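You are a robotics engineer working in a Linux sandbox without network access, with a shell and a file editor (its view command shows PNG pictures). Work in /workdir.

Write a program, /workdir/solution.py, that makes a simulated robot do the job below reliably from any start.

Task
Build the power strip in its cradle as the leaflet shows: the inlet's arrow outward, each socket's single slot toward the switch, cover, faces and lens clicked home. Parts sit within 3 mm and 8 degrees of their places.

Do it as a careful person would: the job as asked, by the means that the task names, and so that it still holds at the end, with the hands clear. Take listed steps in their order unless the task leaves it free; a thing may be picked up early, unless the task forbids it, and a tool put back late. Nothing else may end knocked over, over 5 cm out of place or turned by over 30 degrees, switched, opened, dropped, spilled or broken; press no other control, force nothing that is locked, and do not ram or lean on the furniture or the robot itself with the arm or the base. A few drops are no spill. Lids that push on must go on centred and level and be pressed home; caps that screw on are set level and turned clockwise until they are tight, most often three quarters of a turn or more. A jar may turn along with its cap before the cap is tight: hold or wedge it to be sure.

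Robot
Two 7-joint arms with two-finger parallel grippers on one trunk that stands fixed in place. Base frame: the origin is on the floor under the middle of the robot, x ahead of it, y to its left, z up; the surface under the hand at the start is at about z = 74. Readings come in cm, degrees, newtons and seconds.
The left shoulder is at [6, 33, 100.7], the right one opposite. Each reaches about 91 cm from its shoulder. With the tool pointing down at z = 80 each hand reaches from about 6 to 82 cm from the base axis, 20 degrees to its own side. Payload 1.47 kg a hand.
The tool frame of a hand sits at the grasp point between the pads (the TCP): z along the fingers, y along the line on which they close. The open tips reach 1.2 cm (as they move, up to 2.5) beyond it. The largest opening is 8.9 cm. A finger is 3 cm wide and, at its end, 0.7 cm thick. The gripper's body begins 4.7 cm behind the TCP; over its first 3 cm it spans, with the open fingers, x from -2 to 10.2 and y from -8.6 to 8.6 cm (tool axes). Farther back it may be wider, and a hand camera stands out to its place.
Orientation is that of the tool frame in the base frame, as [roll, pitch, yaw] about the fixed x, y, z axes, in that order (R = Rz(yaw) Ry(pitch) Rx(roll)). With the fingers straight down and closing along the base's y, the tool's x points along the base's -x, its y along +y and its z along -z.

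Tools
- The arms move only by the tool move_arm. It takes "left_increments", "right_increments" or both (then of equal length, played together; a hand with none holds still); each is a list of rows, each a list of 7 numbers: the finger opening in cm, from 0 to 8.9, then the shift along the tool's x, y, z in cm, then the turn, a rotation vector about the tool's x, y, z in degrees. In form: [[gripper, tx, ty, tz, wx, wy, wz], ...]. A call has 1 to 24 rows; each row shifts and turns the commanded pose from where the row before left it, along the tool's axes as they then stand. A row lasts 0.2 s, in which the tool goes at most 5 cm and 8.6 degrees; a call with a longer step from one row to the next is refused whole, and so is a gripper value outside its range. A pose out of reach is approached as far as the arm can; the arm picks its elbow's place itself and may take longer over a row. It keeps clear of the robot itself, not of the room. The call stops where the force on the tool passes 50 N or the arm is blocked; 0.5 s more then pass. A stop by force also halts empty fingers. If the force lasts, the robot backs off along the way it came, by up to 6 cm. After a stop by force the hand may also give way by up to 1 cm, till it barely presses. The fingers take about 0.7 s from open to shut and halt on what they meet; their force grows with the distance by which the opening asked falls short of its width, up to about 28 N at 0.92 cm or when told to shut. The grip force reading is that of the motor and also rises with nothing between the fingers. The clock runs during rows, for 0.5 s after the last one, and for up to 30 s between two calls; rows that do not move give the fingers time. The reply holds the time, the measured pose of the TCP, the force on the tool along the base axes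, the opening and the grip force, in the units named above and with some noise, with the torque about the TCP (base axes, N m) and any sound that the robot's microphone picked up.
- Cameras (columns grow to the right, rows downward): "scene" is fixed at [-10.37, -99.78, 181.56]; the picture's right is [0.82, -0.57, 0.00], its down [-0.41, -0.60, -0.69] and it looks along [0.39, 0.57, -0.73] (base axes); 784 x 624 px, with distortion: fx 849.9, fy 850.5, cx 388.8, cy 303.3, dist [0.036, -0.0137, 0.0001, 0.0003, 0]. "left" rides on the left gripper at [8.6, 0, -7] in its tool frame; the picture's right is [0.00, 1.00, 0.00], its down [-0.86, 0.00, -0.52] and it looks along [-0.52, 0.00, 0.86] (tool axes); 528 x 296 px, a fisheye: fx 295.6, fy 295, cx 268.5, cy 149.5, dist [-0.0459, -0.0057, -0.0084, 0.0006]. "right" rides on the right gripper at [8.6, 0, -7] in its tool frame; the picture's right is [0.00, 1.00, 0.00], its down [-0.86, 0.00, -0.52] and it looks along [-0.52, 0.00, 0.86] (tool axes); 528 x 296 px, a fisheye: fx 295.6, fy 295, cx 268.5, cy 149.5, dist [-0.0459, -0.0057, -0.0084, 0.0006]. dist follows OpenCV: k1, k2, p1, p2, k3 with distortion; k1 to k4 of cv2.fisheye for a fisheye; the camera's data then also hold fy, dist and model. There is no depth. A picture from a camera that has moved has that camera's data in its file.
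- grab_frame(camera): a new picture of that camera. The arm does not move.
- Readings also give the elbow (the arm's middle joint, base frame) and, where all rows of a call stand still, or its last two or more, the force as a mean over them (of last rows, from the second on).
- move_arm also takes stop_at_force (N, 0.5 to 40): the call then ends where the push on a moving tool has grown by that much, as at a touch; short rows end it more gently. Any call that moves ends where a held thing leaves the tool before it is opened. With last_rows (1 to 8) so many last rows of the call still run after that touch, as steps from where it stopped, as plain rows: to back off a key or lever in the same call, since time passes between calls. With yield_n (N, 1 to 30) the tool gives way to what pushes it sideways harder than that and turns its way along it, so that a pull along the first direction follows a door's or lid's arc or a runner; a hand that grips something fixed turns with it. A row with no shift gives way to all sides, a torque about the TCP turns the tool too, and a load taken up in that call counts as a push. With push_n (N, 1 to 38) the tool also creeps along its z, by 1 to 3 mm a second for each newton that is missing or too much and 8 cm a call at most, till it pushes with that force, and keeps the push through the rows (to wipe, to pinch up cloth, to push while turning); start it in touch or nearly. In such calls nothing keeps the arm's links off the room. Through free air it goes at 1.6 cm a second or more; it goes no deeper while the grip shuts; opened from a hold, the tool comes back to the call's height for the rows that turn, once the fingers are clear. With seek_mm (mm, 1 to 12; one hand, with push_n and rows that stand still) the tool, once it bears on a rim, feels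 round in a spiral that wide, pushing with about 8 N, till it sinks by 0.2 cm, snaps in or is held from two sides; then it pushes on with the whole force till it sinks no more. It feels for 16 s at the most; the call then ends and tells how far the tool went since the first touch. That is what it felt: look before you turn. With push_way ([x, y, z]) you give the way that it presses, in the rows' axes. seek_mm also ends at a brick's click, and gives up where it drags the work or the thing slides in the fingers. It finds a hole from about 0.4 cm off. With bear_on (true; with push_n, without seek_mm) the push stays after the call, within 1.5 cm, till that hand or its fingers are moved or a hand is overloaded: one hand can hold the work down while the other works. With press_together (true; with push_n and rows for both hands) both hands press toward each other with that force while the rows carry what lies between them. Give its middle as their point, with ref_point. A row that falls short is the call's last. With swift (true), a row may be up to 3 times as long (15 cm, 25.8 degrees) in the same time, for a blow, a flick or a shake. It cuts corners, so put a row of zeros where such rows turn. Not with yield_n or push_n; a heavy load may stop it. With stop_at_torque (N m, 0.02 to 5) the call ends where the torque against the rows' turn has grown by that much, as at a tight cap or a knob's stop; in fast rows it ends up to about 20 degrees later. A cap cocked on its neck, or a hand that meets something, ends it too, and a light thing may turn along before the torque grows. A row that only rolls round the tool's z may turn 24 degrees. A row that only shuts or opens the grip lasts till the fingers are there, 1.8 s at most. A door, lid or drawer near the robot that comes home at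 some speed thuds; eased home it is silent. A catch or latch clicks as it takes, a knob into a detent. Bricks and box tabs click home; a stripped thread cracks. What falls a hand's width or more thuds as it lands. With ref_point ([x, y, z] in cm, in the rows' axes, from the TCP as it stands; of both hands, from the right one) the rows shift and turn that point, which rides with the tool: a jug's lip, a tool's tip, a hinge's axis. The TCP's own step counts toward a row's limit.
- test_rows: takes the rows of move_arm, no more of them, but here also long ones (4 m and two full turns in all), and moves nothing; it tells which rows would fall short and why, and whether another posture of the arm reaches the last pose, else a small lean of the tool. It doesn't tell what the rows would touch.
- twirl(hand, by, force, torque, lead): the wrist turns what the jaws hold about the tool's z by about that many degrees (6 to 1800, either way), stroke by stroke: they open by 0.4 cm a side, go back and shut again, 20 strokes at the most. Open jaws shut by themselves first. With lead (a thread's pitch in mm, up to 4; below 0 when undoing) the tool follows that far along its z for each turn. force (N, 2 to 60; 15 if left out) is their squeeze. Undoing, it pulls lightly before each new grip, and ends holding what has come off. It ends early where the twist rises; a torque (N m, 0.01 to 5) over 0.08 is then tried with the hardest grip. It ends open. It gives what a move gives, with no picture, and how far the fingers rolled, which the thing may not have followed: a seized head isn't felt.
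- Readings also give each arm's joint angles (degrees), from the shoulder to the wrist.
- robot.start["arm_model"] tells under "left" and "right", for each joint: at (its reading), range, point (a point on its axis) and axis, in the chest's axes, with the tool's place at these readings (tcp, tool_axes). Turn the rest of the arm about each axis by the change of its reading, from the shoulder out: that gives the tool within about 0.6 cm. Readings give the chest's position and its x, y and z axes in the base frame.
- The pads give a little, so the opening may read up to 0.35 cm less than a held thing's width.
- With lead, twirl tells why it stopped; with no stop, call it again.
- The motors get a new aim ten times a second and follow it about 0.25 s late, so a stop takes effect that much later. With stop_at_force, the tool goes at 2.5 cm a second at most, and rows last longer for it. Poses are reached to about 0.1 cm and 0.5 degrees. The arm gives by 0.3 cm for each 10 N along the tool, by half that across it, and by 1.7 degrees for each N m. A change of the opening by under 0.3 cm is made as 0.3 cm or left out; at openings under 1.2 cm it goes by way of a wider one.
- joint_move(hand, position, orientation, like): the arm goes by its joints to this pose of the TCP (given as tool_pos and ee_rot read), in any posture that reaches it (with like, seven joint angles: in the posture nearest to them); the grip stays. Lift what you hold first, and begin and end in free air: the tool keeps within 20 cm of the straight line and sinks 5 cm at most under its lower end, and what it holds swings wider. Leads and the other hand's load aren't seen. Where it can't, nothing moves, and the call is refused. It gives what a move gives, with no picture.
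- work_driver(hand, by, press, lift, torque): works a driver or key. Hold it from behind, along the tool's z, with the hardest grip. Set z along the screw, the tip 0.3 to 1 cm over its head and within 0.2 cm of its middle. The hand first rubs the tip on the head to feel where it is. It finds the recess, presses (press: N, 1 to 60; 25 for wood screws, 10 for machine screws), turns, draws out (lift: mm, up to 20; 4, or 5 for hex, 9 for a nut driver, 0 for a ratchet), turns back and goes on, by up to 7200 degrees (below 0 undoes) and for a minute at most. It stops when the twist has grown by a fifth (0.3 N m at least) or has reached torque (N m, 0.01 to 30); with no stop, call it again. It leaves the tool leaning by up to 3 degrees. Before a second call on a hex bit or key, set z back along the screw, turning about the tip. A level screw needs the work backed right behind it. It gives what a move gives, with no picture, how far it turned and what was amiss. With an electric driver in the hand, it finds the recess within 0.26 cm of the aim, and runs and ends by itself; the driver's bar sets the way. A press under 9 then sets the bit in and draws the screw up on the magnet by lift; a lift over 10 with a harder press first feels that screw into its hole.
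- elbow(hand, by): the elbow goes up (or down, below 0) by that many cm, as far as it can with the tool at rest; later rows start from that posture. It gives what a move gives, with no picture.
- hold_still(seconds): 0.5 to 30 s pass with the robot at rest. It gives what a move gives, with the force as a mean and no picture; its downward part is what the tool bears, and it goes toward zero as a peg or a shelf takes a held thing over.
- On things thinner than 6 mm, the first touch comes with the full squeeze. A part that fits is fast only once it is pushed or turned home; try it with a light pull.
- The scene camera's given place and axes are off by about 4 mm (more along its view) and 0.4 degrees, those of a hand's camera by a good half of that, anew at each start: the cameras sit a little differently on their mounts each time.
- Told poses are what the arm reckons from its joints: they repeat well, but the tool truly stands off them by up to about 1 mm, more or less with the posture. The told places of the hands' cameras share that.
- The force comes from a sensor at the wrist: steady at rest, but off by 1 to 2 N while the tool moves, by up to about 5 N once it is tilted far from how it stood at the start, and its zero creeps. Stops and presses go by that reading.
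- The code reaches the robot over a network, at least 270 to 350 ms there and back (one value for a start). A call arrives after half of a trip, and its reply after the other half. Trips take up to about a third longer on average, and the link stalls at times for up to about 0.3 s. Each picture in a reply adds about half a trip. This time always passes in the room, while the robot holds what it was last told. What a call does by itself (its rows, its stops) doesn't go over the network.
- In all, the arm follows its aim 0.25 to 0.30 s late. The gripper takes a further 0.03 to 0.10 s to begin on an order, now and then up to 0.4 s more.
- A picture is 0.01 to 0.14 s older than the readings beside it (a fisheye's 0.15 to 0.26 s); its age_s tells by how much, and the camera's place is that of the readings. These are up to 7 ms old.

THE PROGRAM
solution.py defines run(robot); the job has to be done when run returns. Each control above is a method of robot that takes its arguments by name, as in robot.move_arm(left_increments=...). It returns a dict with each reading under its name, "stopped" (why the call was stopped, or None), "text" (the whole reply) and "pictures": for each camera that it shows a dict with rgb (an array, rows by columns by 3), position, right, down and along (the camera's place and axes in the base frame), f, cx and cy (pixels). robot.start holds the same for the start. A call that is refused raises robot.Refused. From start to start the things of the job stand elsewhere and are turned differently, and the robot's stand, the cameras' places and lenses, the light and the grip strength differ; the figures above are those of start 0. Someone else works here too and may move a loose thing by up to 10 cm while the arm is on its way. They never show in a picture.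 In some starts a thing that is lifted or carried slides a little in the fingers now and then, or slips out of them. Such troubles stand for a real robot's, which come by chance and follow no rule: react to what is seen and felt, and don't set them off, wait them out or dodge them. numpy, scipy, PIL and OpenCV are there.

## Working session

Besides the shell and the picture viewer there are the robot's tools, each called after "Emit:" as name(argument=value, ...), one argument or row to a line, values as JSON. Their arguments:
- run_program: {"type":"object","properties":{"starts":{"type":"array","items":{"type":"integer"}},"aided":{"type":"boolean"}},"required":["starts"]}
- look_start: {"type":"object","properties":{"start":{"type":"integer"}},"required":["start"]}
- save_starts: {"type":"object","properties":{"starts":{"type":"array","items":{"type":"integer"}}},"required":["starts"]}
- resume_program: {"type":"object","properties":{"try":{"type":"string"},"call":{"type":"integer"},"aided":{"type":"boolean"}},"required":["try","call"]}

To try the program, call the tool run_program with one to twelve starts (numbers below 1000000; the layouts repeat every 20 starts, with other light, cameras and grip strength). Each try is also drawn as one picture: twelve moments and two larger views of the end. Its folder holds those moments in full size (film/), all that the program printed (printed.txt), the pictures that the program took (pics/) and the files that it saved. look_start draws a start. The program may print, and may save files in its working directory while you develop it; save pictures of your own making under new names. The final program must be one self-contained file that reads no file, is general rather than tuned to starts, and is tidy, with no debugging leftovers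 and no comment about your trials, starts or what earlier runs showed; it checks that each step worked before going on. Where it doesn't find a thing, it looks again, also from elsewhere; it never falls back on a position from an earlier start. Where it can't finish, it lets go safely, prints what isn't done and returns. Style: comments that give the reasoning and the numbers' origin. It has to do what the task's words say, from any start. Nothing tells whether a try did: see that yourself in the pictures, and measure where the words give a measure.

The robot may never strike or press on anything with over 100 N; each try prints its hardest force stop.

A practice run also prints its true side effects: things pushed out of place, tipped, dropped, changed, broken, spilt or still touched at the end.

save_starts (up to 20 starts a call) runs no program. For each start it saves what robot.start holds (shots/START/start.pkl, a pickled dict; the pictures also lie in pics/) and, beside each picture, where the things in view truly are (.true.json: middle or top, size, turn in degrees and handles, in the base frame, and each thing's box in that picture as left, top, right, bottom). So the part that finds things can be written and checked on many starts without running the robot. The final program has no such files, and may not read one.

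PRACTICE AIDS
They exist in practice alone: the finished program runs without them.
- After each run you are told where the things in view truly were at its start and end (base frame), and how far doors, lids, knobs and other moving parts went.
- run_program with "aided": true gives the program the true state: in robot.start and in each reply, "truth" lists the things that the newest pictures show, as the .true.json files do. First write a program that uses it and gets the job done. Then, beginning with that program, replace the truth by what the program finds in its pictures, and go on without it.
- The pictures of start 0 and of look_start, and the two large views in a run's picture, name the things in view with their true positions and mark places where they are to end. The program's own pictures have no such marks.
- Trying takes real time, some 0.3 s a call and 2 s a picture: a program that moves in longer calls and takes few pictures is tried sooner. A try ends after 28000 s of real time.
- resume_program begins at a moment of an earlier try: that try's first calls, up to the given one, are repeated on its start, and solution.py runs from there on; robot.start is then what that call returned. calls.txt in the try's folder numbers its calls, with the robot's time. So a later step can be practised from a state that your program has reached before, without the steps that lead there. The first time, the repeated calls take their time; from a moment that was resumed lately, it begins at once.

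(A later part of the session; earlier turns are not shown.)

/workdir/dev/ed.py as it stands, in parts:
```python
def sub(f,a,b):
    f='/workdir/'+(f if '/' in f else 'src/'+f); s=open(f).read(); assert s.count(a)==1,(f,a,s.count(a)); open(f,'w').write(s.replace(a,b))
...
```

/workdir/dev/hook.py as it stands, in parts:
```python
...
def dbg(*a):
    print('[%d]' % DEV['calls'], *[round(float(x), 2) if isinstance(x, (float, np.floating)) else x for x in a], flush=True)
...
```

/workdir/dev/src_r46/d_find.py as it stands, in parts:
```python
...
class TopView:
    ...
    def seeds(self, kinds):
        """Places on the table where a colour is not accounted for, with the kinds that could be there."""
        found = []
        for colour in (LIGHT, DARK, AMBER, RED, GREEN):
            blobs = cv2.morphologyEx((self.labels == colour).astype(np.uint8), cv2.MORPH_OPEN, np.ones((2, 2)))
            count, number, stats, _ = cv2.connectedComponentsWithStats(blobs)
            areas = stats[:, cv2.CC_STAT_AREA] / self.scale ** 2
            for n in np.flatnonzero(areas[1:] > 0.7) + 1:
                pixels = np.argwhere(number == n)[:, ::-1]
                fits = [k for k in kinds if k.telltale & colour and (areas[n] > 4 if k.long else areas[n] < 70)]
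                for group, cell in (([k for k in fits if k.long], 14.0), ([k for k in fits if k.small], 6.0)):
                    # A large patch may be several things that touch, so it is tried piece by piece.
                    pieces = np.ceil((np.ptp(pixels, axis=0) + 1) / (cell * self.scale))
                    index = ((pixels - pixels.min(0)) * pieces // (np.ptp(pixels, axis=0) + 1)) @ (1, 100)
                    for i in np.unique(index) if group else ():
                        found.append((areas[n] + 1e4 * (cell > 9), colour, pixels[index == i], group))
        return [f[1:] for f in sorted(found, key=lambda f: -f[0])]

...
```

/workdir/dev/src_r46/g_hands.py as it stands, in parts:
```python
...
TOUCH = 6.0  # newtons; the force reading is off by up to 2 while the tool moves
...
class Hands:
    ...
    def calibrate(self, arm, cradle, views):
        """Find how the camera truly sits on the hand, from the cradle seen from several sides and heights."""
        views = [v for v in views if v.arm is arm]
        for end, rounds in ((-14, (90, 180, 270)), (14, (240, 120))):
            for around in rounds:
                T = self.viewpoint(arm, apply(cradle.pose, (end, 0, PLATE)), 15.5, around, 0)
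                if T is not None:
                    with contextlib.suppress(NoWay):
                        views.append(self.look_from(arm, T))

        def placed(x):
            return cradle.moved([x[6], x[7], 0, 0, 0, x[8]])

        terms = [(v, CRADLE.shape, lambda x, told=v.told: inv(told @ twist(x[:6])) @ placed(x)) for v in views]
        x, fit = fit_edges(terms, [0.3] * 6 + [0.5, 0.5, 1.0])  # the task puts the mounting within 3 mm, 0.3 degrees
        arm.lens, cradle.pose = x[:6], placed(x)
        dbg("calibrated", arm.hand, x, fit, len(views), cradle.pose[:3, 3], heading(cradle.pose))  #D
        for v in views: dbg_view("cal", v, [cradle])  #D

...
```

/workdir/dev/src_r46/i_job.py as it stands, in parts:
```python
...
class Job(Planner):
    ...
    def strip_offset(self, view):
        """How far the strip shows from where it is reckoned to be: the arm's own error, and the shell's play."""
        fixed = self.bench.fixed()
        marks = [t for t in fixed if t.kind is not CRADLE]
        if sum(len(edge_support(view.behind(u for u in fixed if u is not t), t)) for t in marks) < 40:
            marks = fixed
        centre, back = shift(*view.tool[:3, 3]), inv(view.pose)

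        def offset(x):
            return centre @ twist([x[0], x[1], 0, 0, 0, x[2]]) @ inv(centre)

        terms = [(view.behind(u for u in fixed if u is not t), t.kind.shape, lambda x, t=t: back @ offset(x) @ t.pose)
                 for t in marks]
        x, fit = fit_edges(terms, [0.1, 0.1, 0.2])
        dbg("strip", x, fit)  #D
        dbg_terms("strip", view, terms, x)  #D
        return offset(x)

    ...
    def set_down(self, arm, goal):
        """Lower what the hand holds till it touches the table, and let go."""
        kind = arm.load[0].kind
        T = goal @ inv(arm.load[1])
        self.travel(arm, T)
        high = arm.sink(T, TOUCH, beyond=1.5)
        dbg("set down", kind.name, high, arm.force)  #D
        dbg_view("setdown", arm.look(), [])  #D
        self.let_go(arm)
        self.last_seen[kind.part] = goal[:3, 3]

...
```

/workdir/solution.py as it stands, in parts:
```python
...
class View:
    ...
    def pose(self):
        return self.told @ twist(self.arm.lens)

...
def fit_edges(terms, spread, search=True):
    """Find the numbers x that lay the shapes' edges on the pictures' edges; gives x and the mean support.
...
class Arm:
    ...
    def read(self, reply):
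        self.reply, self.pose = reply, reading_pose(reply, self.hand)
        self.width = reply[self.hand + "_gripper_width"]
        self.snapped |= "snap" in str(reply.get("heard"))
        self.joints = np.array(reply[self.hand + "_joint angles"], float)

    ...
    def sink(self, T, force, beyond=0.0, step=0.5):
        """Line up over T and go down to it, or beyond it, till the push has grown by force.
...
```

Emit:
run_program(
  starts=[53,54,55,56,57,58,59,60,61,62,63,64],
)

```text
start 53: the program ran to its end; ended at 1003 s after 436 calls; force stops 0; side effects: none; picture: runs/046_start53/film.png
truly, at the start (base frame, cm): lower shell middle [31.7, -17.5, 74.9], turned -91.0 degrees; contact rail middle [49.6, -52.9, 75.2], turned -8.0 degrees; contact rail middle [49.1, -56.7, 75.2], turned -8.0 degrees; mains inlet middle [42.9, 19.3, 75.5], turned 166.0 degrees; rocker switch middle [50.3, 23.9, 76.2], turned -39.0 degrees; sleeved resistor middle [64.1, 19.6, 74.5], turned 121.0 degrees; contact block middle [32.0, 13.7, 75.0], turned 159.0 degrees; safety shutter middle [28.5, 7.5, 74.6], turned -56.0 degrees; contact block middle [39.4, 12.4, 75.0], turned -9.0 degrees; safety shutter middle [45.1, 35.2, 74.6], turned 173.0 degrees; contact block middle [30.5, 32.4, 75.0], turned 59.0 degrees; safety shutter middle [61.7, 29.6, 74.6], turned 36.0 degrees; contact block middle [34.3, 23.6, 75.0], turned -97.0 degrees; safety shutter middle [35.2, 5.3, 74.6], turned 86.0 degrees; strip cover middle [61.2, -21.0, 75.5], turned 75.0 degrees; socket face middle [34.9, -39.6, 74.7], turned -76.0 degrees
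truly, at the end (base frame, cm): lower shell middle [46.8, -13.5, 75.7], turned -90.0 degrees; contact rail middle [44.9, -18.5, 75.9], turned 90.0 degrees; contact rail middle [48.7, -18.5, 75.9], turned 90.0 degrees; mains inlet middle [46.8, 0.7, 76.6], turned -90.0 degrees; rocker switch middle [46.8, -3.3, 77.3], turned -90.0 degrees; sleeved resistor middle [46.8, -6.7, 76.4], turned 90.0 degrees; contact block middle [46.8, -26.4, 76.1], turned 90.0 degrees; safety shutter middle [46.8, -26.5, 77.5], turned 90.0 degrees; contact block middle [46.8, -10.9, 76.1], turned 90.0 degrees; safety shutter middle [46.8, -16.1, 77.5], turned 90.0 degrees; contact block middle [46.8, -21.2, 76.1], turned 90.0 degrees; safety shutter middle [46.8, -10.9, 77.5], turned 90.0 degrees; contact block middle [46.8, -16.1, 76.1], turned -90.0 degrees; safety shutter middle [46.8, -21.2, 77.5], turned -90.0 degrees; strip cover middle [46.8, -13.5, 77.5], turned -90.0 degrees; socket face middle [46.8, -10.9, 79.1], turned -90.0 degrees
Trying again: the socket face is not between the fingers
The strip is built.

start 54: the program ran to its end; ended at 906 s after 410 calls; force stops 0; side effects: none; picture: runs/046_start54/film.png
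truly, at the start (base frame, cm): lower shell middle [32.2, -6.2, 74.9], turned -80.0 degrees; contact rail middle [56.3, -51.0, 75.2], turned 11.0 degrees; contact rail middle [57.0, -54.7, 75.2], turned 11.0 degrees; mains inlet middle [36.7, 14.7, 75.5], turned -169.0 degrees; rocker switch middle [29.8, 13.9, 76.2], turned 85.0 degrees; sleeved resistor middle [40.6, 27.6, 74.5], turned -19.0 degrees; contact block middle [63.1, 11.3, 75.0], turned -18.0 degrees; safety shutter middle [36.7, 21.4, 74.6], turned 16.0 degrees; contact block middle [57.7, 11.8, 75.0], turned 89.0 degrees; safety shutter middle [48.7, 41.0, 74.6], turned -125.0 degrees; contact block middle [39.7, 35.6, 75.0], turned -27.0 degrees; safety shutter middle [48.2, 18.4, 74.6], turned 86.0 degrees; contact block middle [52.6, 15.7, 75.0], turned -93.0 degrees; safety shutter middle [68.4, 24.1, 74.6], turned -91.0 degrees; strip cover middle [58.5, -17.0, 75.5], turned 89.0 degrees; socket face middle [33.6, -33.5, 74.7], turned 123.0 degrees
truly, at the end (base frame, cm): lower shell middle [46.8, -8.5, 75.7], turned -90.0 degrees; contact rail middle [48.8, -13.5, 75.9], turned -90.0 degrees; contact rail middle [44.9, -13.4, 75.9], turned -90.0 degrees; mains inlet middle [46.9, 5.8, 76.6], turned -90.0 degrees; rocker switch middle [46.9, 1.8, 77.3], turned 90.0 degrees; sleeved resistor middle [46.9, -1.6, 76.4], turned -90.0 degrees; contact block middle [46.8, -5.9, 76.1], turned -90.0 degrees; safety shutter middle [46.8, -5.9, 77.5], turned 90.0 degrees; contact block middle [46.8, -21.4, 76.1], turned 90.0 degrees; safety shutter middle [46.9, -21.4, 77.5], turned -90.0 degrees; contact block middle [46.8, -11.1, 76.1], turned -90.0 degrees; safety shutter middle [46.9, -11.1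, 77.5], turned 90.0 degrees; contact block middle [46.9, -16.3, 76.1], turned -90.0 degrees; safety shutter middle [46.8, -16.2, 77.5], turned -90.0 degrees; strip cover middle [46.8, -8.5, 77.5], turned -90.0 degrees; socket face middle [46.8, -16.3, 79.1], turned -90.0 degrees
The strip is built.

start 55: the program ran to its end; ended at 957 s after 434 calls; force stops 0; side effects: none; picture: runs/046_start55/film.png
truly, at the start (base frame, cm): lower shell middle [27.8, -3.8, 74.9], turned 70.0 degrees; contact rail middle [40.2, -41.8, 75.2], turned 1.0 degrees; contact rail middle [40.3, -45.6, 75.2], turned 1.0 degrees; mains inlet middle [31.6, 19.6, 75.5], turned 53.0 degrees; rocker switch middle [42.4, 35.2, 76.2], turned -101.0 degrees; sleeved resistor middle [50.6, 20.4, 74.5], turned -154.0 degrees; contact block middle [26.5, 36.4, 75.0], turned -72.0 degrees; safety shutter middle [48.1, 7.6, 74.6], turned 15.0 degrees; contact block middle [54.9, 34.3, 75.0], turned -148.0 degrees; safety shutter middle [55.6, 22.9, 74.6], turned 155.0 degrees; contact block middle [34.8, 33.1, 75.0], turned 166.0 degrees; safety shutter middle [67.5, 25.6, 74.6], turned -153.0 degrees; contact block middle [42.9, 23.8, 75.0], turned -146.0 degrees; safety shutter middle [32.9, 37.1, 74.6], turned 84.0 degrees; strip cover middle [57.6, -1.6, 75.5], turned -105.0 degrees; socket face middle [41.4, -52.5, 74.7], turned -96.0 degrees
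truly, at the end (base frame, cm): lower shell middle [41.8, -3.4, 75.7], turned -90.0 degrees; contact rail middle [43.7, -8.4, 75.9], turned -90.0 degrees; contact rail middle [40.0, -8.4, 75.9], turned -90.0 degrees; rocker switch middle [41.9, 6.8, 77.3], turned -90.0 degrees; safety shutter middle [41.9, -16.5, 77.5], turned 90.0 degrees; contact block middle [41.9, -16.4, 76.1], turned -90.0 degrees; strip cover middle [41.8, -3.4, 77.5], turned -90.0 degrees; socket face middle [41.8, -6.0, 79.1], turned -90.0 degrees; socket face middle [41.8, -16.4, 79.1], turned -90.0 degrees; socket face middle [41.8, -0.8, 79.1], turned -90.0 degrees; socket face middle [41.8, -11.2, 79.1], turned -90.0 degrees; lamp lens middle [41.8, 3.4, 79.2], turned -158.0 degrees; rail stand middle [40.2, -43.7, 74.5], turned -89.0 degrees
Trying again: the resistor slipped out of the fingers
The strip is built.

start 56: the program ran to its end; ended at 1159 s after 504 calls; force stops 0; side effects: none; picture: runs/046_start56/film.png
truly, at the start (base frame, cm): lower shell middle [40.7, -20.8, 74.9], turned -87.0 degrees; contact rail middle [52.9, -46.0, 75.2], turned -4.0 degrees; contact rail middle [52.6, -49.8, 75.2], turned -4.0 degrees; mains inlet middle [33.7, -26.9, 75.5], turned -147.0 degrees; rocker switch middle [60.7, 4.2, 76.2], turned -108.0 degrees; sleeved resistor middle [82.5, 12.5, 74.5], turned 65.0 degrees; contact block middle [70.4, 3.0, 75.0], turned 163.0 degrees; safety shutter middle [34.3, -3.8, 74.6], turned -98.0 degrees; contact block middle [46.8, 13.4, 75.0], turned -144.0 degrees; safety shutter middle [75.5, 13.0, 74.6], turned 160.0 degrees; contact block middle [47.1, 19.7, 75.0], turned -113.0 degrees; safety shutter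 middle [61.6, 19.9, 74.6], turned 33.0 degrees; contact block middle [48.9, 32.2, 75.0], turned 133.0 degrees; safety shutter middle [54.7, 25.7, 74.6], turned -86.0 degrees; strip cover middle [61.0, -19.8, 75.5], turned -93.0 degrees; socket face middle [59.9, -58.8, 74.7], turned 130.0 degrees
truly, at the end (base frame, cm): lower shell middle [51.8, -18.5, 75.7], turned -90.0 degrees; contact rail middle [50.0, -23.5, 75.9], turned 90.0 degrees; contact rail middle [53.7, -23.4, 75.9], turned 90.0 degrees; mains inlet middle [51.9, -4.2, 76.6], turned -90.0 degrees; rocker switch middle [51.9, -8.2, 77.3], turned 90.0 degrees; sleeved resistor middle [51.8, -11.7, 76.4], turned 90.0 degrees; contact block middle [51.8, -21.1, 76.1], turned 90.0 degrees; safety shutter middle [51.9, -31.5, 77.5], turned 90.0 degrees; contact block middle [51.9, -31.4, 76.1], turned -90.0 degrees; safety shutter middle [51.9, -15.9, 77.5], turned 90.0 degrees; contact block middle [51.8, -26.3, 76.1], turned 90.0 degrees; safety shutter middle [51.8, -26.3, 77.5], turned 90.0 degrees; contact block middle [51.9, -15.9, 76.1], turned 90.0 degrees; safety shutter middle [51.8, -21.1, 77.5], turned -90.0 degrees; strip cover middle [51.8, -18.5, 77.5], turned -90.0 degrees; socket face middle [51.8, -21.1, 79.1], turned -90.0 degrees
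The strip is built.

start 57: the program ran to its end; ended at 1108 s after 471 calls; force stops 0; side effects: none; picture: runs/046_start57/film.png
truly, at the start (base frame, cm): lower shell middle [33.5, -15.1, 74.9], turned 100.0 degrees; contact rail middle [54.6, -55.6, 75.2], turned 35.0 degrees; contact rail middle [56.8, -58.7, 75.2], turned 35.0 degrees; mains inlet middle [47.0, 18.2, 75.5], turned 140.0 degrees; rocker switch middle [40.2, 26.1, 76.2], turned -43.0 degrees; sleeved resistor middle [61.3, 16.8, 74.5], turned -177.0 degrees; contact block middle [60.3, 23.5, 75.0], turned 148.0 degrees; safety shutter middle [51.5, 16.6, 74.6], turned 16.0 degrees; contact block middle [70.6, 26.2, 75.0], turned -65.0 degrees; safety shutter middle [53.1, 21.2, 74.6], turned -153.0 degrees; contact block middle [30.4, 9.6, 75.0], turned 98.0 degrees; safety shutter middle [72.4, 18.4, 74.6], turned -174.0 degrees; contact block middle [73.4, 1.1, 75.0], turned 40.0 degrees; safety shutter middle [39.6, 13.4, 74.6], turned -30.0 degrees; strip cover middle [59.6, -14.4, 75.5], turned -84.0 degrees; socket face middle [32.8, -37.9, 74.7], turned -153.0 degrees
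truly, at the end (base frame, cm): lower shell middle [46.8, -13.5, 75.7], turned -90.0 degrees; contact rail middle [48.7, -18.4, 75.9], turned -90.0 degrees; contact rail middle [44.9, -18.4, 75.9], turned -90.0 degrees; mains inlet middle [46.8, 0.8, 76.6], turned -90.0 degrees; rocker switch middle [46.8, -3.3, 77.3], turned -90.0 degrees; sleeved resistor middle [46.8, -6.7, 76.4], turned -90.0 degrees; contact block middle [46.8, -16.1, 76.1], turned 90.0 degrees; safety shutter middle [46.9, -26.5, 77.5], turned -90.0 degrees; contact block middle [46.8, -21.3, 76.1], turned -90.0 degrees; safety shutter middle [46.8, -16.1, 77.5], turned -90.0 degrees; contact block middle [46.9, -26.5, 76.1], turned 90.0 degrees; safety shutter middle [46.8, -10.9, 77.5], turned 90.0 degrees; contact block middle [46.8, -10.9, 76.1], turned -90.0 degrees; safety shutter middle [46.8, -21.3, 77.5], turned 90.0 degrees; strip cover middle [46.8, -13.5, 77.5], turned -90.0 degrees; socket face middle [46.8, -10.9, 79.1], turned -90.0 degrees
Trying again: the inlet is not between the fingers
The strip is built.

start 58: the program ran to its end; ended at 904 s after 411 calls; force stops 0; side effects: none; picture: runs/046_start58/film.png
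truly, at the start (base frame, cm): lower shell middle [37.3, -2.4, 74.9], turned -92.0 degrees; contact rail middle [41.5, -42.8, 75.2], turned 5.0 degrees; contact rail middle [41.8, -46.5, 75.2], turned 5.0 degrees; mains inlet middle [70.6, 24.6, 75.5], turned -14.0 degrees; rocker switch middle [28.7, -2.1, 76.2], turned -31.0 degrees; sleeved resistor middle [61.8, 28.3, 74.5], turned -39.0 degrees; contact block middle [59.0, 22.1, 75.0], turned -165.0 degrees; safety shutter middle [52.0, 47.2, 74.6], turned 8.0 degrees; contact block middle [69.8, 40.7, 75.0], turned -55.0 degrees; safety shutter middle [51.8, 34.4, 74.6], turned 53.0 degrees; contact block middle [44.8, 28.4, 75.0], turned -135.0 degrees; safety shutter middle [50.5, 19.4, 74.6], turned 91.0 degrees; contact block middle [40.2, 37.7, 75.0], turned 178.0 degrees; safety shutter middle [40.9, 22.8, 74.6], turned 165.0 degrees; strip cover middle [57.9, -0.1, 75.5], turned -85.0 degrees; socket face middle [57.8, -27.9, 74.7], turned -4.0 degrees
truly, at the end (base frame, cm): lower shell middle [46.8, -3.4, 75.7], turned -90.0 degrees; contact rail middle [48.8, -8.4, 75.9], turned -90.0 degrees; contact rail middle [44.9, -8.4, 75.9], turned -90.0 degrees; mains inlet middle [46.8, 10.7, 76.6], turned -90.0 degrees; rocker switch middle [46.9, 6.7, 77.3], turned -90.0 degrees; sleeved resistor middle [46.8, 3.3, 76.4], turned -90.0 degrees; contact block middle [46.9, -0.9, 76.1], turned -90.0 degrees; safety shutter middle [46.9, -16.5, 77.5], turned -90.0 degrees; contact block middle [46.8, -6.1, 76.1], turned -90.0 degrees; safety shutter middle [46.8, -11.3, 77.5], turned 90.0 degrees; contact block middle [46.8, -11.3, 76.1], turned -90.0 degrees; safety shutter middle [46.9, -0.9,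 77.5], turned 90.0 degrees; contact block middle [46.9, -16.5, 76.1], turned -90.0 degrees; safety shutter middle [46.8, -6.0, 77.5], turned 90.0 degrees; strip cover middle [46.8, -3.4, 77.5], turned -90.0 degrees; socket face middle [46.8, -11.2, 79.1], turned -90.0 degrees
The strip is built.

start 59: the program ran to its end; ended at 1365 s after 569 calls; force stops 1, the hardest at 50 N; side effects: none; picture: runs/046_start59/film.png
truly, at the start (base frame, cm): lower shell middle [37.2, -20.2, 74.9], turned 100.0 degrees; contact rail middle [55.7, -53.4, 75.2], turned -6.0 degrees; contact rail middle [55.3, -57.1, 75.2], turned -6.0 degrees; mains inlet middle [43.3, 9.2, 75.5], turned 154.0 degrees; rocker switch middle [42.7, 22.0, 76.2], turned 127.0 degrees; sleeved resistor middle [67.5, 6.8, 74.5], turned 148.0 degrees; contact block middle [84.0, 17.0, 75.0], turned -178.0 degrees; safety shutter middle [40.1, -0.7, 74.6], turned 135.0 degrees; contact block middle [39.9, 37.4, 75.0], turned -27.0 degrees; safety shutter middle [72.8, -5.5, 74.6], turned 3.0 degrees; contact block middle [71.5, 1.5, 75.0], turned 175.0 degrees; safety shutter middle [54.9, 27.6, 74.6], turned 129.0 degrees; contact block middle [63.2, 18.2, 75.0], turned -96.0 degrees; safety shutter middle [73.5, 15.2, 74.6], turned -140.0 degrees; strip cover middle [62.8, -12.9, 75.5], turned -91.0 degrees; socket face middle [56.5, -36.6, 74.7], turned 1.0 degrees
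truly, at the end (base frame, cm): lower shell middle [51.8, -13.4, 75.7], turned -90.0 degrees; contact rail middle [50.0, -18.4, 75.9], turned 90.0 degrees; contact rail middle [53.8, -18.4, 75.9], turned 90.0 degrees; mains inlet middle [51.8, 0.8, 76.6], turned -90.0 degrees; rocker switch middle [51.9, -3.2, 77.3], turned -90.0 degrees; sleeved resistor middle [51.9, -6.7, 76.4], turned 90.0 degrees; contact block middle [51.9, -10.8, 76.1], turned -90.0 degrees; safety shutter middle [51.9, -26.4, 77.5], turned -90.0 degrees; contact block middle [51.9, -26.4, 76.1], turned -90.0 degrees; safety shutter middle [51.9, -10.7, 77.5], turned -90.0 degrees; contact block middle [51.9, -16.0, 76.1], turned 90.0 degrees; safety shutter middle [51.9, -21.2, 77.5], turned 90.0 degrees; contact block middle [51.8, -21.2, 76.1], turned -90.0 degrees; safety shutter middle [51.9, -16.0, 77.5], turned -90.0 degrees; strip cover middle [51.8, -13.4, 77.5], turned -90.0 degrees; socket face middle [51.8, -26.4, 79.1], turned -90.0 degrees
Trying again: the switch slipped out of the fingers
Trying again: the contact block slipped out of the fingers
The strip is built.

start 60: the program ran to its end; ended at 948 s after 416 calls; force stops 0; side effects: none; picture: runs/046_start60/film.png
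truly, at the start (base frame, cm): lower shell middle [40.3, -25.5, 74.9], turned -87.0 degrees; contact rail middle [58.4, -50.0, 75.2], turned -7.0 degrees; contact rail middle [57.9, -53.8, 75.2], turned -7.0 degrees; mains inlet middle [61.4, 33.9, 75.5], turned 78.0 degrees; rocker switch middle [52.7, 10.0, 76.2], turned -101.0 degrees; sleeved resistor middle [68.0, 30.0, 74.5], turned 147.0 degrees; contact block middle [42.5, 17.1, 75.0], turned 23.0 degrees; safety shutter middle [48.5, 39.6, 74.6], turned -105.0 degrees; contact block middle [45.3, -4.8, 75.0], turned 168.0 degrees; safety shutter middle [67.7, 25.3, 74.6], turned 52.0 degrees; contact block middle [75.3, -11.8, 75.0], turned 23.0 degrees; safety shutter middle [43.1, 24.2, 74.6], turned 93.0 degrees; contact block middle [41.3, 8.3, 75.0], turned -60.0 degrees; safety shutter middle [66.9, 20.4, 74.6], turned -70.0 degrees; strip cover middle [67.7, -8.0, 75.5], turned -91.0 degrees; socket face middle [74.0, -33.1, 74.7], turned -24.0 degrees
truly, at the end (base frame, cm): lower shell middle [56.8, -13.4, 75.7], turned -90.0 degrees; contact rail middle [54.9, -18.4, 75.9], turned 90.0 degrees; contact rail middle [58.7, -18.4, 75.9], turned 90.0 degrees; mains inlet middle [56.8, 0.8, 76.6], turned -90.0 degrees; rocker switch middle [56.8, -3.2, 77.3], turned -90.0 degrees; sleeved resistor middle [56.8, -6.5, 76.4], turned 90.0 degrees; contact block middle [56.9, -21.2, 76.1], turned 90.0 degrees; safety shutter middle [56.9, -21.3, 77.5], turned -90.0 degrees; contact block middle [56.9, -26.4, 76.1], turned 90.0 degrees; safety shutter middle [56.9, -10.9, 77.5], turned 90.0 degrees; contact block middle [56.8, -10.8, 76.1], turned 90.0 degrees; safety shutter middle [56.9, -26.3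, 77.5], turned -90.0 degrees; contact block middle [56.8, -15.9, 76.1], turned -90.0 degrees; safety shutter middle [56.8, -15.9, 77.5], turned -90.0 degrees; strip cover middle [56.8, -13.4, 77.5], turned -90.0 degrees; socket face middle [56.8, -16.0, 79.1], turned -90.0 degrees
The strip is built.

start 61: the program ran to its end; ended at 1780 s after 761 calls; force stops 0; side effects: none; picture: runs/046_start61/film.png
truly, at the start (base frame, cm): lower shell middle [36.4, -7.9, 74.9], turned -85.0 degrees; contact rail middle [44.1, -31.0, 75.2], turned 2.0 degrees; contact rail middle [44.3, -34.8, 75.2], turned 2.0 degrees; mains inlet middle [28.9, 1.9, 75.5], turned 2.0 degrees; rocker switch middle [58.2, 24.8, 76.2], turned -121.0 degrees; sleeved resistor middle [29.4, 40.7, 74.5], turned 41.0 degrees; contact block middle [34.1, 22.4, 75.0], turned 169.0 degrees; safety shutter middle [29.2, 20.1, 74.6], turned -179.0 degrees; contact block middle [60.6, 36.6, 75.0], turned 26.0 degrees; safety shutter middle [37.6, 32.3, 74.6], turned -66.0 degrees; contact block middle [64.1, 29.8, 75.0], turned -28.0 degrees; safety shutter middle [38.9, 42.3, 74.6], turned 113.0 degrees; contact block middle [40.5, 20.6, 75.0], turned -63.0 degrees; safety shutter middle [46.8, 20.3, 74.6], turned -148.0 degrees; strip cover middle [57.1, -1.6, 75.5], turned 92.0 degrees; socket face middle [52.0, -40.3, 74.7], turned -113.0 degrees
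truly, at the end (base frame, cm): lower shell middle [46.8, -3.4, 75.7], turned -90.0 degrees; contact rail middle [48.8, -8.4, 75.9], turned -90.0 degrees; contact rail middle [45.0, -8.4, 75.9], turned -90.0 degrees; mains inlet middle [46.8, 10.8, 76.6], turned -90.0 degrees; rocker switch middle [46.9, 6.7, 77.3], turned -90.0 degrees; sleeved resistor middle [46.8, 3.3, 76.4], turned 90.0 degrees; contact block middle [46.9, -16.5, 76.1], turned -90.0 degrees; safety shutter middle [46.9, -0.9, 77.5], turned -90.0 degrees; contact block middle [46.9, -0.9, 76.1], turned 90.0 degrees; safety shutter middle [46.9, -6.0, 77.5], turned -90.0 degrees; contact block middle [46.9, -11.2, 76.1], turned -90.0 degrees; safety shutter middle [46.9, -16.5, 77.5], turned -90.0 degrees; contact block middle [46.9, -6.0, 76.1], turned -90.0 degrees; safety shutter middle [46.9, -11.2, 77.5], turned -90.0 degrees; strip cover middle [46.8, -3.4, 77.5], turned -90.0 degrees; socket face middle [46.8, -0.8, 79.1], turned -90.0 degrees
Trying again: the rail slipped out of the fingers
Trying again: the shutter slipped out of the fingers
Trying again: the toppled shutter is not between the fingers
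Trying again: the shutter slipped out of the fingers
Trying again: the shutter slipped out of the fingers
The strip is built.

start 62: the program ran to its end; ended at 1382 s after 608 calls; force stops 0; side effects: none; picture: runs/046_start62/film.png
truly, at the start (base frame, cm): lower shell middle [39.1, -7.8, 74.9], turned -98.0 degrees; contact rail middle [58.1, -39.6, 75.2], turned 0.0 degrees; contact rail middle [58.1, -43.4, 75.2], turned 0.0 degrees; mains inlet middle [55.2, 16.8, 75.5], turned 118.0 degrees; rocker switch middle [31.2, -9.0, 76.2], turned 176.0 degrees; sleeved resistor middle [60.3, 26.5, 74.5], turned -128.0 degrees; contact block middle [44.7, 28.0, 75.0], turned 40.0 degrees; safety shutter middle [31.4, 5.0, 74.6], turned 110.0 degrees; contact block middle [65.9, 13.9, 75.0], turned 44.0 degrees; safety shutter middle [76.9, 14.9, 74.6], turned 32.0 degrees; contact block middle [40.7, 15.2, 75.0], turned 75.0 degrees; safety shutter middle [53.4, 25.0, 74.6], turned -41.0 degrees; contact block middle [46.6, 18.0, 75.0], turned 171.0 degrees; safety shutter middle [79.7, 22.9, 74.6], turned -152.0 degrees; strip cover middle [63.8, -10.9, 75.5], turned -96.0 degrees; socket face middle [33.8, -36.5, 74.7], turned 110.0 degrees
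truly, at the end (base frame, cm): lower shell middle [51.8, -13.5, 75.7], turned -90.0 degrees; contact rail middle [53.8, -18.5, 75.9], turned -90.0 degrees; contact rail middle [49.9, -18.5, 75.9], turned -90.0 degrees; mains inlet middle [51.9, 0.7, 76.6], turned -90.0 degrees; rocker switch middle [51.9, -3.2, 77.3], turned 90.0 degrees; sleeved resistor middle [51.8, -6.6, 76.4], turned -90.0 degrees; contact block middle [51.8, -16.0, 76.1], turned 90.0 degrees; safety shutter middle [51.9, -26.5, 77.5], turned -90.0 degrees; contact block middle [51.9, -10.9, 76.1], turned 90.0 degrees; safety shutter middle [51.8, -16.0, 77.5], turned -90.0 degrees; contact block middle [51.8, -21.2, 76.1], turned 90.0 degrees; safety shutter middle [51.8, -21.2, 77.5], turned -90.0 degrees; contact block middle [51.8, -26.4, 76.1], turned 90.0 degrees; safety shutter middle [51.9, -10.9, 77.5], turned -90.0 degrees; strip cover middle [51.8, -13.5, 77.5], turned -90.0 degrees; socket face middle [51.8, -10.9, 79.1], turned -90.0 degrees
Trying again: the shutter slipped out of the fingers
Trying again: the shutter slipped out of the fingers
The strip is built.

start 63: the program ran to its end; ended at 1028 s after 469 calls; force stops 0; side effects: none; picture: runs/046_start63/film.png
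truly, at the start (base frame, cm): lower shell middle [26.0, -27.6, 74.9], turned -87.0 degrees; contact rail middle [43.1, -54.0, 75.2], turned -8.0 degrees; contact rail middle [42.6, -57.8, 75.2], turned -8.0 degrees; mains inlet middle [33.8, -3.4, 75.5], turned 162.0 degrees; rocker switch middle [24.5, 29.6, 76.2], turned 13.0 degrees; sleeved resistor middle [28.5, 2.5, 74.5], turned -120.0 degrees; contact block middle [46.6, 17.9, 75.0], turned 179.0 degrees; safety shutter middle [52.5, 8.7, 74.6], turned -156.0 degrees; contact block middle [68.3, 28.6, 75.0], turned 105.0 degrees; safety shutter middle [37.5, 21.6, 74.6], turned 12.0 degrees; contact block middle [28.7, 22.1, 75.0], turned 59.0 degrees; safety shutter middle [64.8, 16.3, 74.6], turned 15.0 degrees; contact block middle [52.7, 24.6, 75.0], turned 128.0 degrees; safety shutter middle [29.3, 10.5, 74.6], turned -177.0 degrees; strip cover middle [58.2, -6.5, 75.5], turned -89.0 degrees; socket face middle [31.9, -47.9, 74.7], turned 100.0 degrees
truly, at the end (base frame, cm): lower shell middle [41.8, -13.5, 75.7], turned -90.0 degrees; contact rail middle [40.0, -18.5, 75.9], turned 90.0 degrees; contact rail middle [43.8, -18.5, 75.9], turned 90.0 degrees; mains inlet middle [41.9, 0.7, 76.6], turned -90.0 degrees; rocker switch middle [41.9, -3.2, 77.3], turned -90.0 degrees; sleeved resistor middle [41.8, -6.7, 76.4], turned -90.0 degrees; contact block middle [41.8, -21.3, 76.1], turned -90.0 degrees; safety shutter middle [41.8, -10.8, 77.5], turned -90.0 degrees; contact block middle [41.8, -10.9, 76.1], turned 90.0 degrees; safety shutter middle [41.9, -16.0, 77.5], turned 90.0 degrees; contact block middle [41.8, -26.4, 76.1], turned 90.0 degrees; safety shutter middle [41.8, -21.3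, 77.5], turned 90.0 degrees; contact block middle [41.8, -16.1, 76.1], turned 90.0 degrees; safety shutter middle [41.9, -26.4, 77.5], turned -90.0 degrees; strip cover middle [41.8, -13.5, 77.5], turned -90.0 degrees; socket face middle [41.8, -10.9, 79.1], turned -90.0 degrees
Trying again: the contact block is not between the fingers
The strip is built.

start 64: the program ran to its end; ended at 1035 s after 441 calls; force stops 0; side effects: none; picture: runs/046_start64/film.png
truly, at the start (base frame, cm): lower shell middle [33.7, -12.0, 74.9], turned -88.0 degrees; contact rail middle [44.7, -50.5, 75.2], turned -10.0 degrees; contact rail middle [44.1, -54.3, 75.2], turned -10.0 degrees; mains inlet middle [32.0, 23.1, 75.5], turned 177.0 degrees; rocker switch middle [50.9, 23.2, 76.2], turned 38.0 degrees; sleeved resistor middle [41.9, 38.3, 74.5], turned 53.0 degrees; contact block middle [63.0, 26.0, 75.0], turned 22.0 degrees; safety shutter middle [36.9, 20.2, 74.6], turned 49.0 degrees; contact block middle [55.8, 12.1, 75.0], turned 19.0 degrees; safety shutter middle [56.7, 31.5, 74.6], turned -103.0 degrees; contact block middle [31.6, 29.9, 75.0], turned -39.0 degrees; safety shutter middle [69.7, 30.5, 74.6], turned 101.0 degrees; contact block middle [34.7, 13.1, 75.0], turned 91.0 degrees; safety shutter middle [41.7, 19.6, 74.6], turned 77.0 degrees; strip cover middle [60.3, -15.2, 75.5], turned 86.0 degrees; socket face middle [57.0, -60.4, 74.7], turned 15.0 degrees
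truly, at the end (base frame, cm): lower shell middle [46.8, -13.5, 75.7], turned -90.0 degrees; contact rail middle [44.9, -18.5, 75.9], turned 90.0 degrees; contact rail middle [48.7, -18.5, 75.9], turned 90.0 degrees; mains inlet middle [46.9, 0.8, 76.6], turned -90.0 degrees; rocker switch middle [46.9, -3.3, 77.3], turned 90.0 degrees; sleeved resistor middle [46.8, -6.7, 76.4], turned 89.0 degrees; contact block middle [46.9, -10.9, 76.1], turned 90.0 degrees; safety shutter middle [46.9, -21.2, 77.5], turned 90.0 degrees; contact block middle [46.8, -21.2, 76.1], turned 90.0 degrees; safety shutter middle [46.9, -16.1, 77.5], turned -90.0 degrees; contact block middle [46.9, -16.1, 76.1], turned -90.0 degrees; safety shutter middle [46.8, -10.9, 77.5], turned 90.0 degrees; contact block middle [46.9, -26.4, 76.1], turned 90.0 degrees; safety shutter middle [46.9, -26.4, 77.5], turned 90.0 degrees; strip cover middle [46.8, -13.5, 77.5], turned -90.0 degrees; socket face middle [46.8, -10.9, 79.1], turned -90.0 degrees
The strip is built.
```

```bash
cd /workdir; ls runs/046_start53 runs/046_start53/film; ls runs/046_start53/pics | tail -5; cut -c1-112 /tmp/w3b.txt
```

```text
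runs/046_start53:
calls.txt
film
film.png
pics
printed.txt
solution.py

runs/046_start53/film:
00_0s.png
01_28s.png
02_91s.png
03_115s.png
04_188s.png
05_237s.png
06_334s.png
07_415s.png
08_577s.png
09_718s.png
10_936s.png
11_1003s.png
470_right.png
476_right.json
476_right.png
483_right.json
483_right.png
37:19:145 rail (91.0, 90) |  rail 0 err [ 0.1 -0.   0.1] yaw 91 tilt 90 sc 715 own 0.70 | next 644 err [ 0.1 -0.
37:19:207 rail (56.0, 87) |  rail 0 err [-0.  0. -0.] yaw -124 tilt 90 sc 736 own 0.71 | next 620 err [-0. -0. -
37:19:600 cover (-93.0, 0) | cover err [-0.  -0.   0.1] yaw -93 tilt 0 sc 1700 own 0.81 | next 1129 err [-0.  -0
37:19:685 cover (-90.0, 0) | cover err [ 0.  -0.   0.1] yaw -90 tilt 0 sc 1654 own 0.80 | next 1107 err [ 0.  -0
37:19:770 cover (-90.0, 0) | cover err [ 0.  -0.1  0.1] yaw -90 tilt 0 sc 1636 own 0.79 | next 1077 err [ 0.  -0
37:19:96 shell (-110.0, 5) | shell err [-0.  -0.1  0. ] yaw -110 tilt 5 sc 3094 own 0.71 | next 2225 err [-0. -0
37:1:108 shell (-86.0, 0) | shell err [0.1 0.  0.1] yaw -86 tilt 0 sc 2596 own 0.65 | next 1741 err [ 0.1 -0.   
37:1:159 rail (-88.0, 0) | rail err [0.1 0.1 0.1] yaw -88 tilt 0 sc 787 own 0.72 | next 660 err [ 0.1 -1.6  0.1]
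37:1:212 rail (-91.0, 0) | rail err [0.  0.  0.1] yaw -91 tilt 0 sc 874 own 0.75 | next 753 err [0.  0.  0.1] ya
37:1:465 cover (-91.0, 180) | cover 2 err [0.  0.  0.1] yaw -91 tilt 180 sc 1287 own 0.72 | next 1285 err [0.  0
37:1:503 cover (-89.0, 90) | cover 0 err [0.1 0.1 0. ] yaw -89 tilt 90 sc 1196 own 0.73 | next 1119 err [0.1 0.1
37:1:543 cover (-134.0, 0) | cover err [-0.   0.1  0.1] yaw -134 tilt 0 sc 1761 own 0.88 | next 1164 err [-0.   
37:2:143 rail (-85.0, 47) | rail err [-0.  -0.  -0.1] yaw -85 tilt 46 sc 756 own 0.69 | next 660 err [-0.  -0.  
37:2:181 rail (-85.0, 0) | rail err [ 0.  -0.1  0.1] yaw 95 tilt 0 sc 708 own 0.68 | next 630 err [-0.1  1.1  0.
37:2:233 rail (-76.0, 67) | rail err [ 0.1 -0.  -0.1] yaw 104 tilt 66 sc 839 own 0.77 | next 721 err [ 0.1 -0.  
37:2:267 rail (-77.0, 90) |  rail 0 err [-0. -0.  0.] yaw 103 tilt 90 sc 694 own 0.68 | next 625 err [-0.  0. -0
37:2:559 cover [] | cover 2 err [ 61.36 -13.23  75.57] yaw 89 tilt 180 sc 1263 own 0.69 | next 1262 err [ 61.33 
37:2:600 cover (87.0, 90) | cover 1 err [-0.  -0.1  0. ] yaw 87 tilt 90 sc 1063 own 0.68 | next 996 err [-0.1 -0
37:2:641 cover (0.0, 0) | cover err [-0.1 -0.1  0.1] yaw -0 tilt 0 sc 1752 own 0.83 | next 1225 err [-0.1 -0.1  
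37:2:97 shell (-97.0, 0) | shell err [ 0.1  0.  -0. ] yaw -97 tilt 0 sc 3389 own 0.76 | next 2338 err [ 0.1  0. 
37:3:108 shell (-97.0, 0) | shell err [-0.  0.  0.] yaw -97 tilt 0 sc 2346 own 0.61 | next 1587 err [-0.   0.1  
37:3:158 rail (86.0, 0) | rail err [0.1 0.  0. ] yaw -94 tilt 0 sc 678 own 0.68 | next 602 err [ 0.2  1.2 -0. ] 
37:3:203 rail (90.0, 0) | rail err [0.  0.1 0. ] yaw 90 tilt 0 sc 678 own 0.66 | next 589 err [ 0.  -1.1  0. ] y
37:3:474 cover (-91.0, 0) | cover err [0.1 0.1 0. ] yaw -91 tilt 0 sc 1453 own 0.74 | next 947 err [ 0.1  0.1 -0
37:6:149 rail (-88.0, 90) |  rail 0 err [ 0.  -0.  -0.1] yaw 92 tilt 90 sc 749 own 0.73 | next 723 err [ 0.  -0.
37:6:208 rail (-90.0, 3) | rail err [ 0.1  0.  -0.1] yaw -90 tilt 3 sc 743 own 0.69 | next 607 err [ 0.  -0.  -0
37:6:622 cover (-93.0, 180) | cover 2 err [-0.  -0.   0.1] yaw 87 tilt 180 sc 1121 own 0.64 | next 1121 err [-0.
37:6:662 cover (90.0, 90) | cover 1 err [-0. -0.  0.] yaw 90 tilt 90 sc 1164 own 0.72 | next 1102 err [-0. -0.  
37:6:708 cover (91.0, 0) | cover err [-0.  -0.1  0.1] yaw 90 tilt 0 sc 1653 own 0.79 | next 1142 err [-0.  -0.1 
37:6:98 shell (-90.0, 0) | shell err [-0.1 -0.   0. ] yaw -90 tilt 0 sc 2575 own 0.64 | next 1644 err [-0.  -0.1
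```

View /workdir/runs/046_start59/film.png

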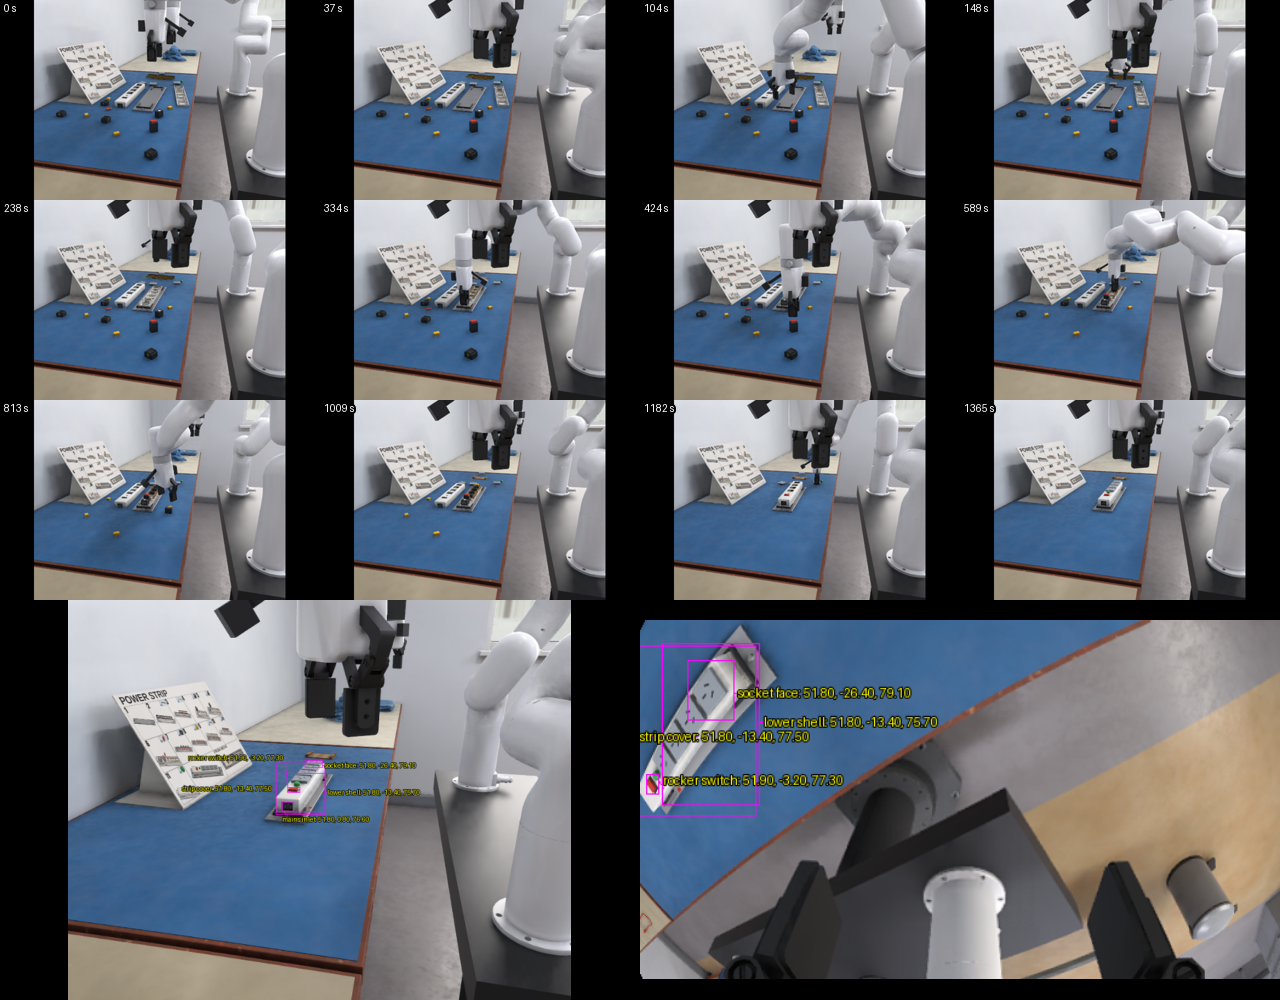

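```bash
cd /workdir && tail -4 runs/046_start53/calls.txt | cut -c1-250; for s in $(seq 53 64); do echo -n "$s: $(grep -c -i 'snap\|click' runs/046_start$s/calls.txt)  "; done; echo; grep -n -i "50 N\|passed\|force on" runs/046_start59/calls.txt | grep -v "as much as was asked" | cut -c1-220 | head -5; cat > /tmp/m.py <<'EOF'
import glob,cv2,numpy as np,sys
ims=[]
for d in sorted(glob.glob('/workdir/runs/%s_start*'%sys.argv[1])):
    f=sorted(glob.glob(d+'/pics/*.png'),key=lambda f:int(f.split('/')[-1].split('_')[0]))
    im=cv2.imread(f[-1]); cv2.putText(im,d[-2:]+' '+f[-1].split('/')[-1],(5,20),0,.6,(0,255,255),2); ims.append(im)
ims+=[ims[0]*0]*(-len(ims)%3)
cv2.imwrite('/tmp/a.png',np.vstack([np.hstack(ims[i:i+3]) for i in range(0,len(ims),3)]))
EOF
python3 /tmp/m.py 046
```

```text
433 992.7 s grab_frame
434 997.0 s move_arm
435 998.5 s elbow
436 1003.0 s joint_move
53: 0  54: 0  55: 0  56: 0  57: 0  58: 0  59: 0  60: 0  61: 0  62: 0  63: 0  64: 0  
```

View /tmp/a.png

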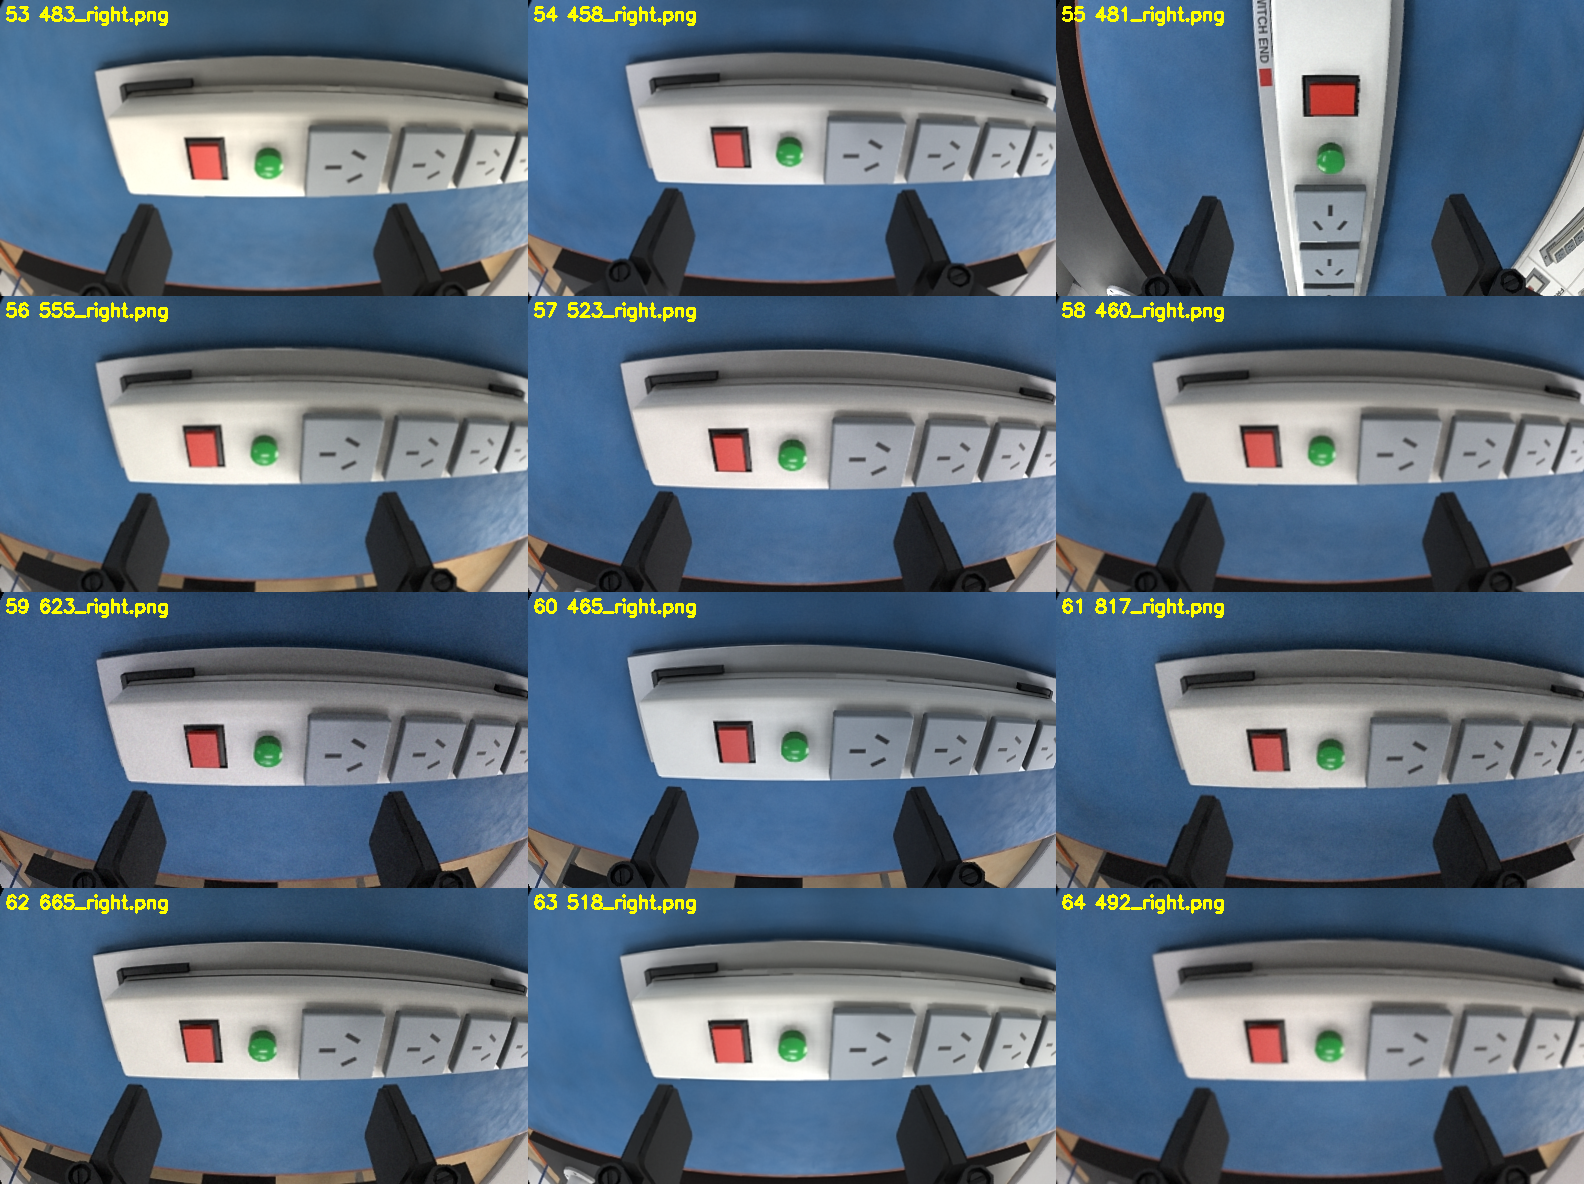

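```bash
cd /workdir && cat > /tmp/e4.py <<'EOF'
exec(open('/workdir/dev/ed.py').read())
sub('d_find.py','            count, number, stats, _ = cv2.connectedComponentsWithStats(blobs)','            _, number, stats, _ = cv2.connectedComponentsWithStats(blobs)')
sub('g_hands.py','        x, fit = fit_edges(terms, [0.3] * 6','        x, _ = fit_edges(terms, [0.3] * 6')
sub('g_hands.py','arm.hand, x, fit, len(views)','arm.hand, x, _, len(views)')
sub('i_job.py','''        x, fit = fit_edges(terms, [0.1, 0.1, 0.2])
        dbg("strip", x, fit)''','''        x, _ = fit_edges(terms, [0.1, 0.1, 0.2])
        dbg("strip", x, _)''')
sub('i_job.py','''        high = arm.sink(T, TOUCH, beyond=1.5)
        dbg("set down", kind.name, high, arm.force)''','''        arm.sink(T, TOUCH, beyond=1.5)
        dbg("set down", kind.name, arm.pose[2, 3] - T[2, 3], arm.force)''')
EOF
python3 /tmp/e4.py; ./mk.sh final; python3 dev/tidy.py; cp solution.py final_v3.py; ./mk.sh 'DEV_CALLS=1200; DEV_STEPS=15; DEV_DROP=lambda rng,step,seed: int(rng.integers(0,5)) if step in (0,1+seed%2,14) else None'
```

```text
2329 solution.py
long [] dbg []
unused defs ['run']
unused attrs set()
unused globals set()
2596 solution.py
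```

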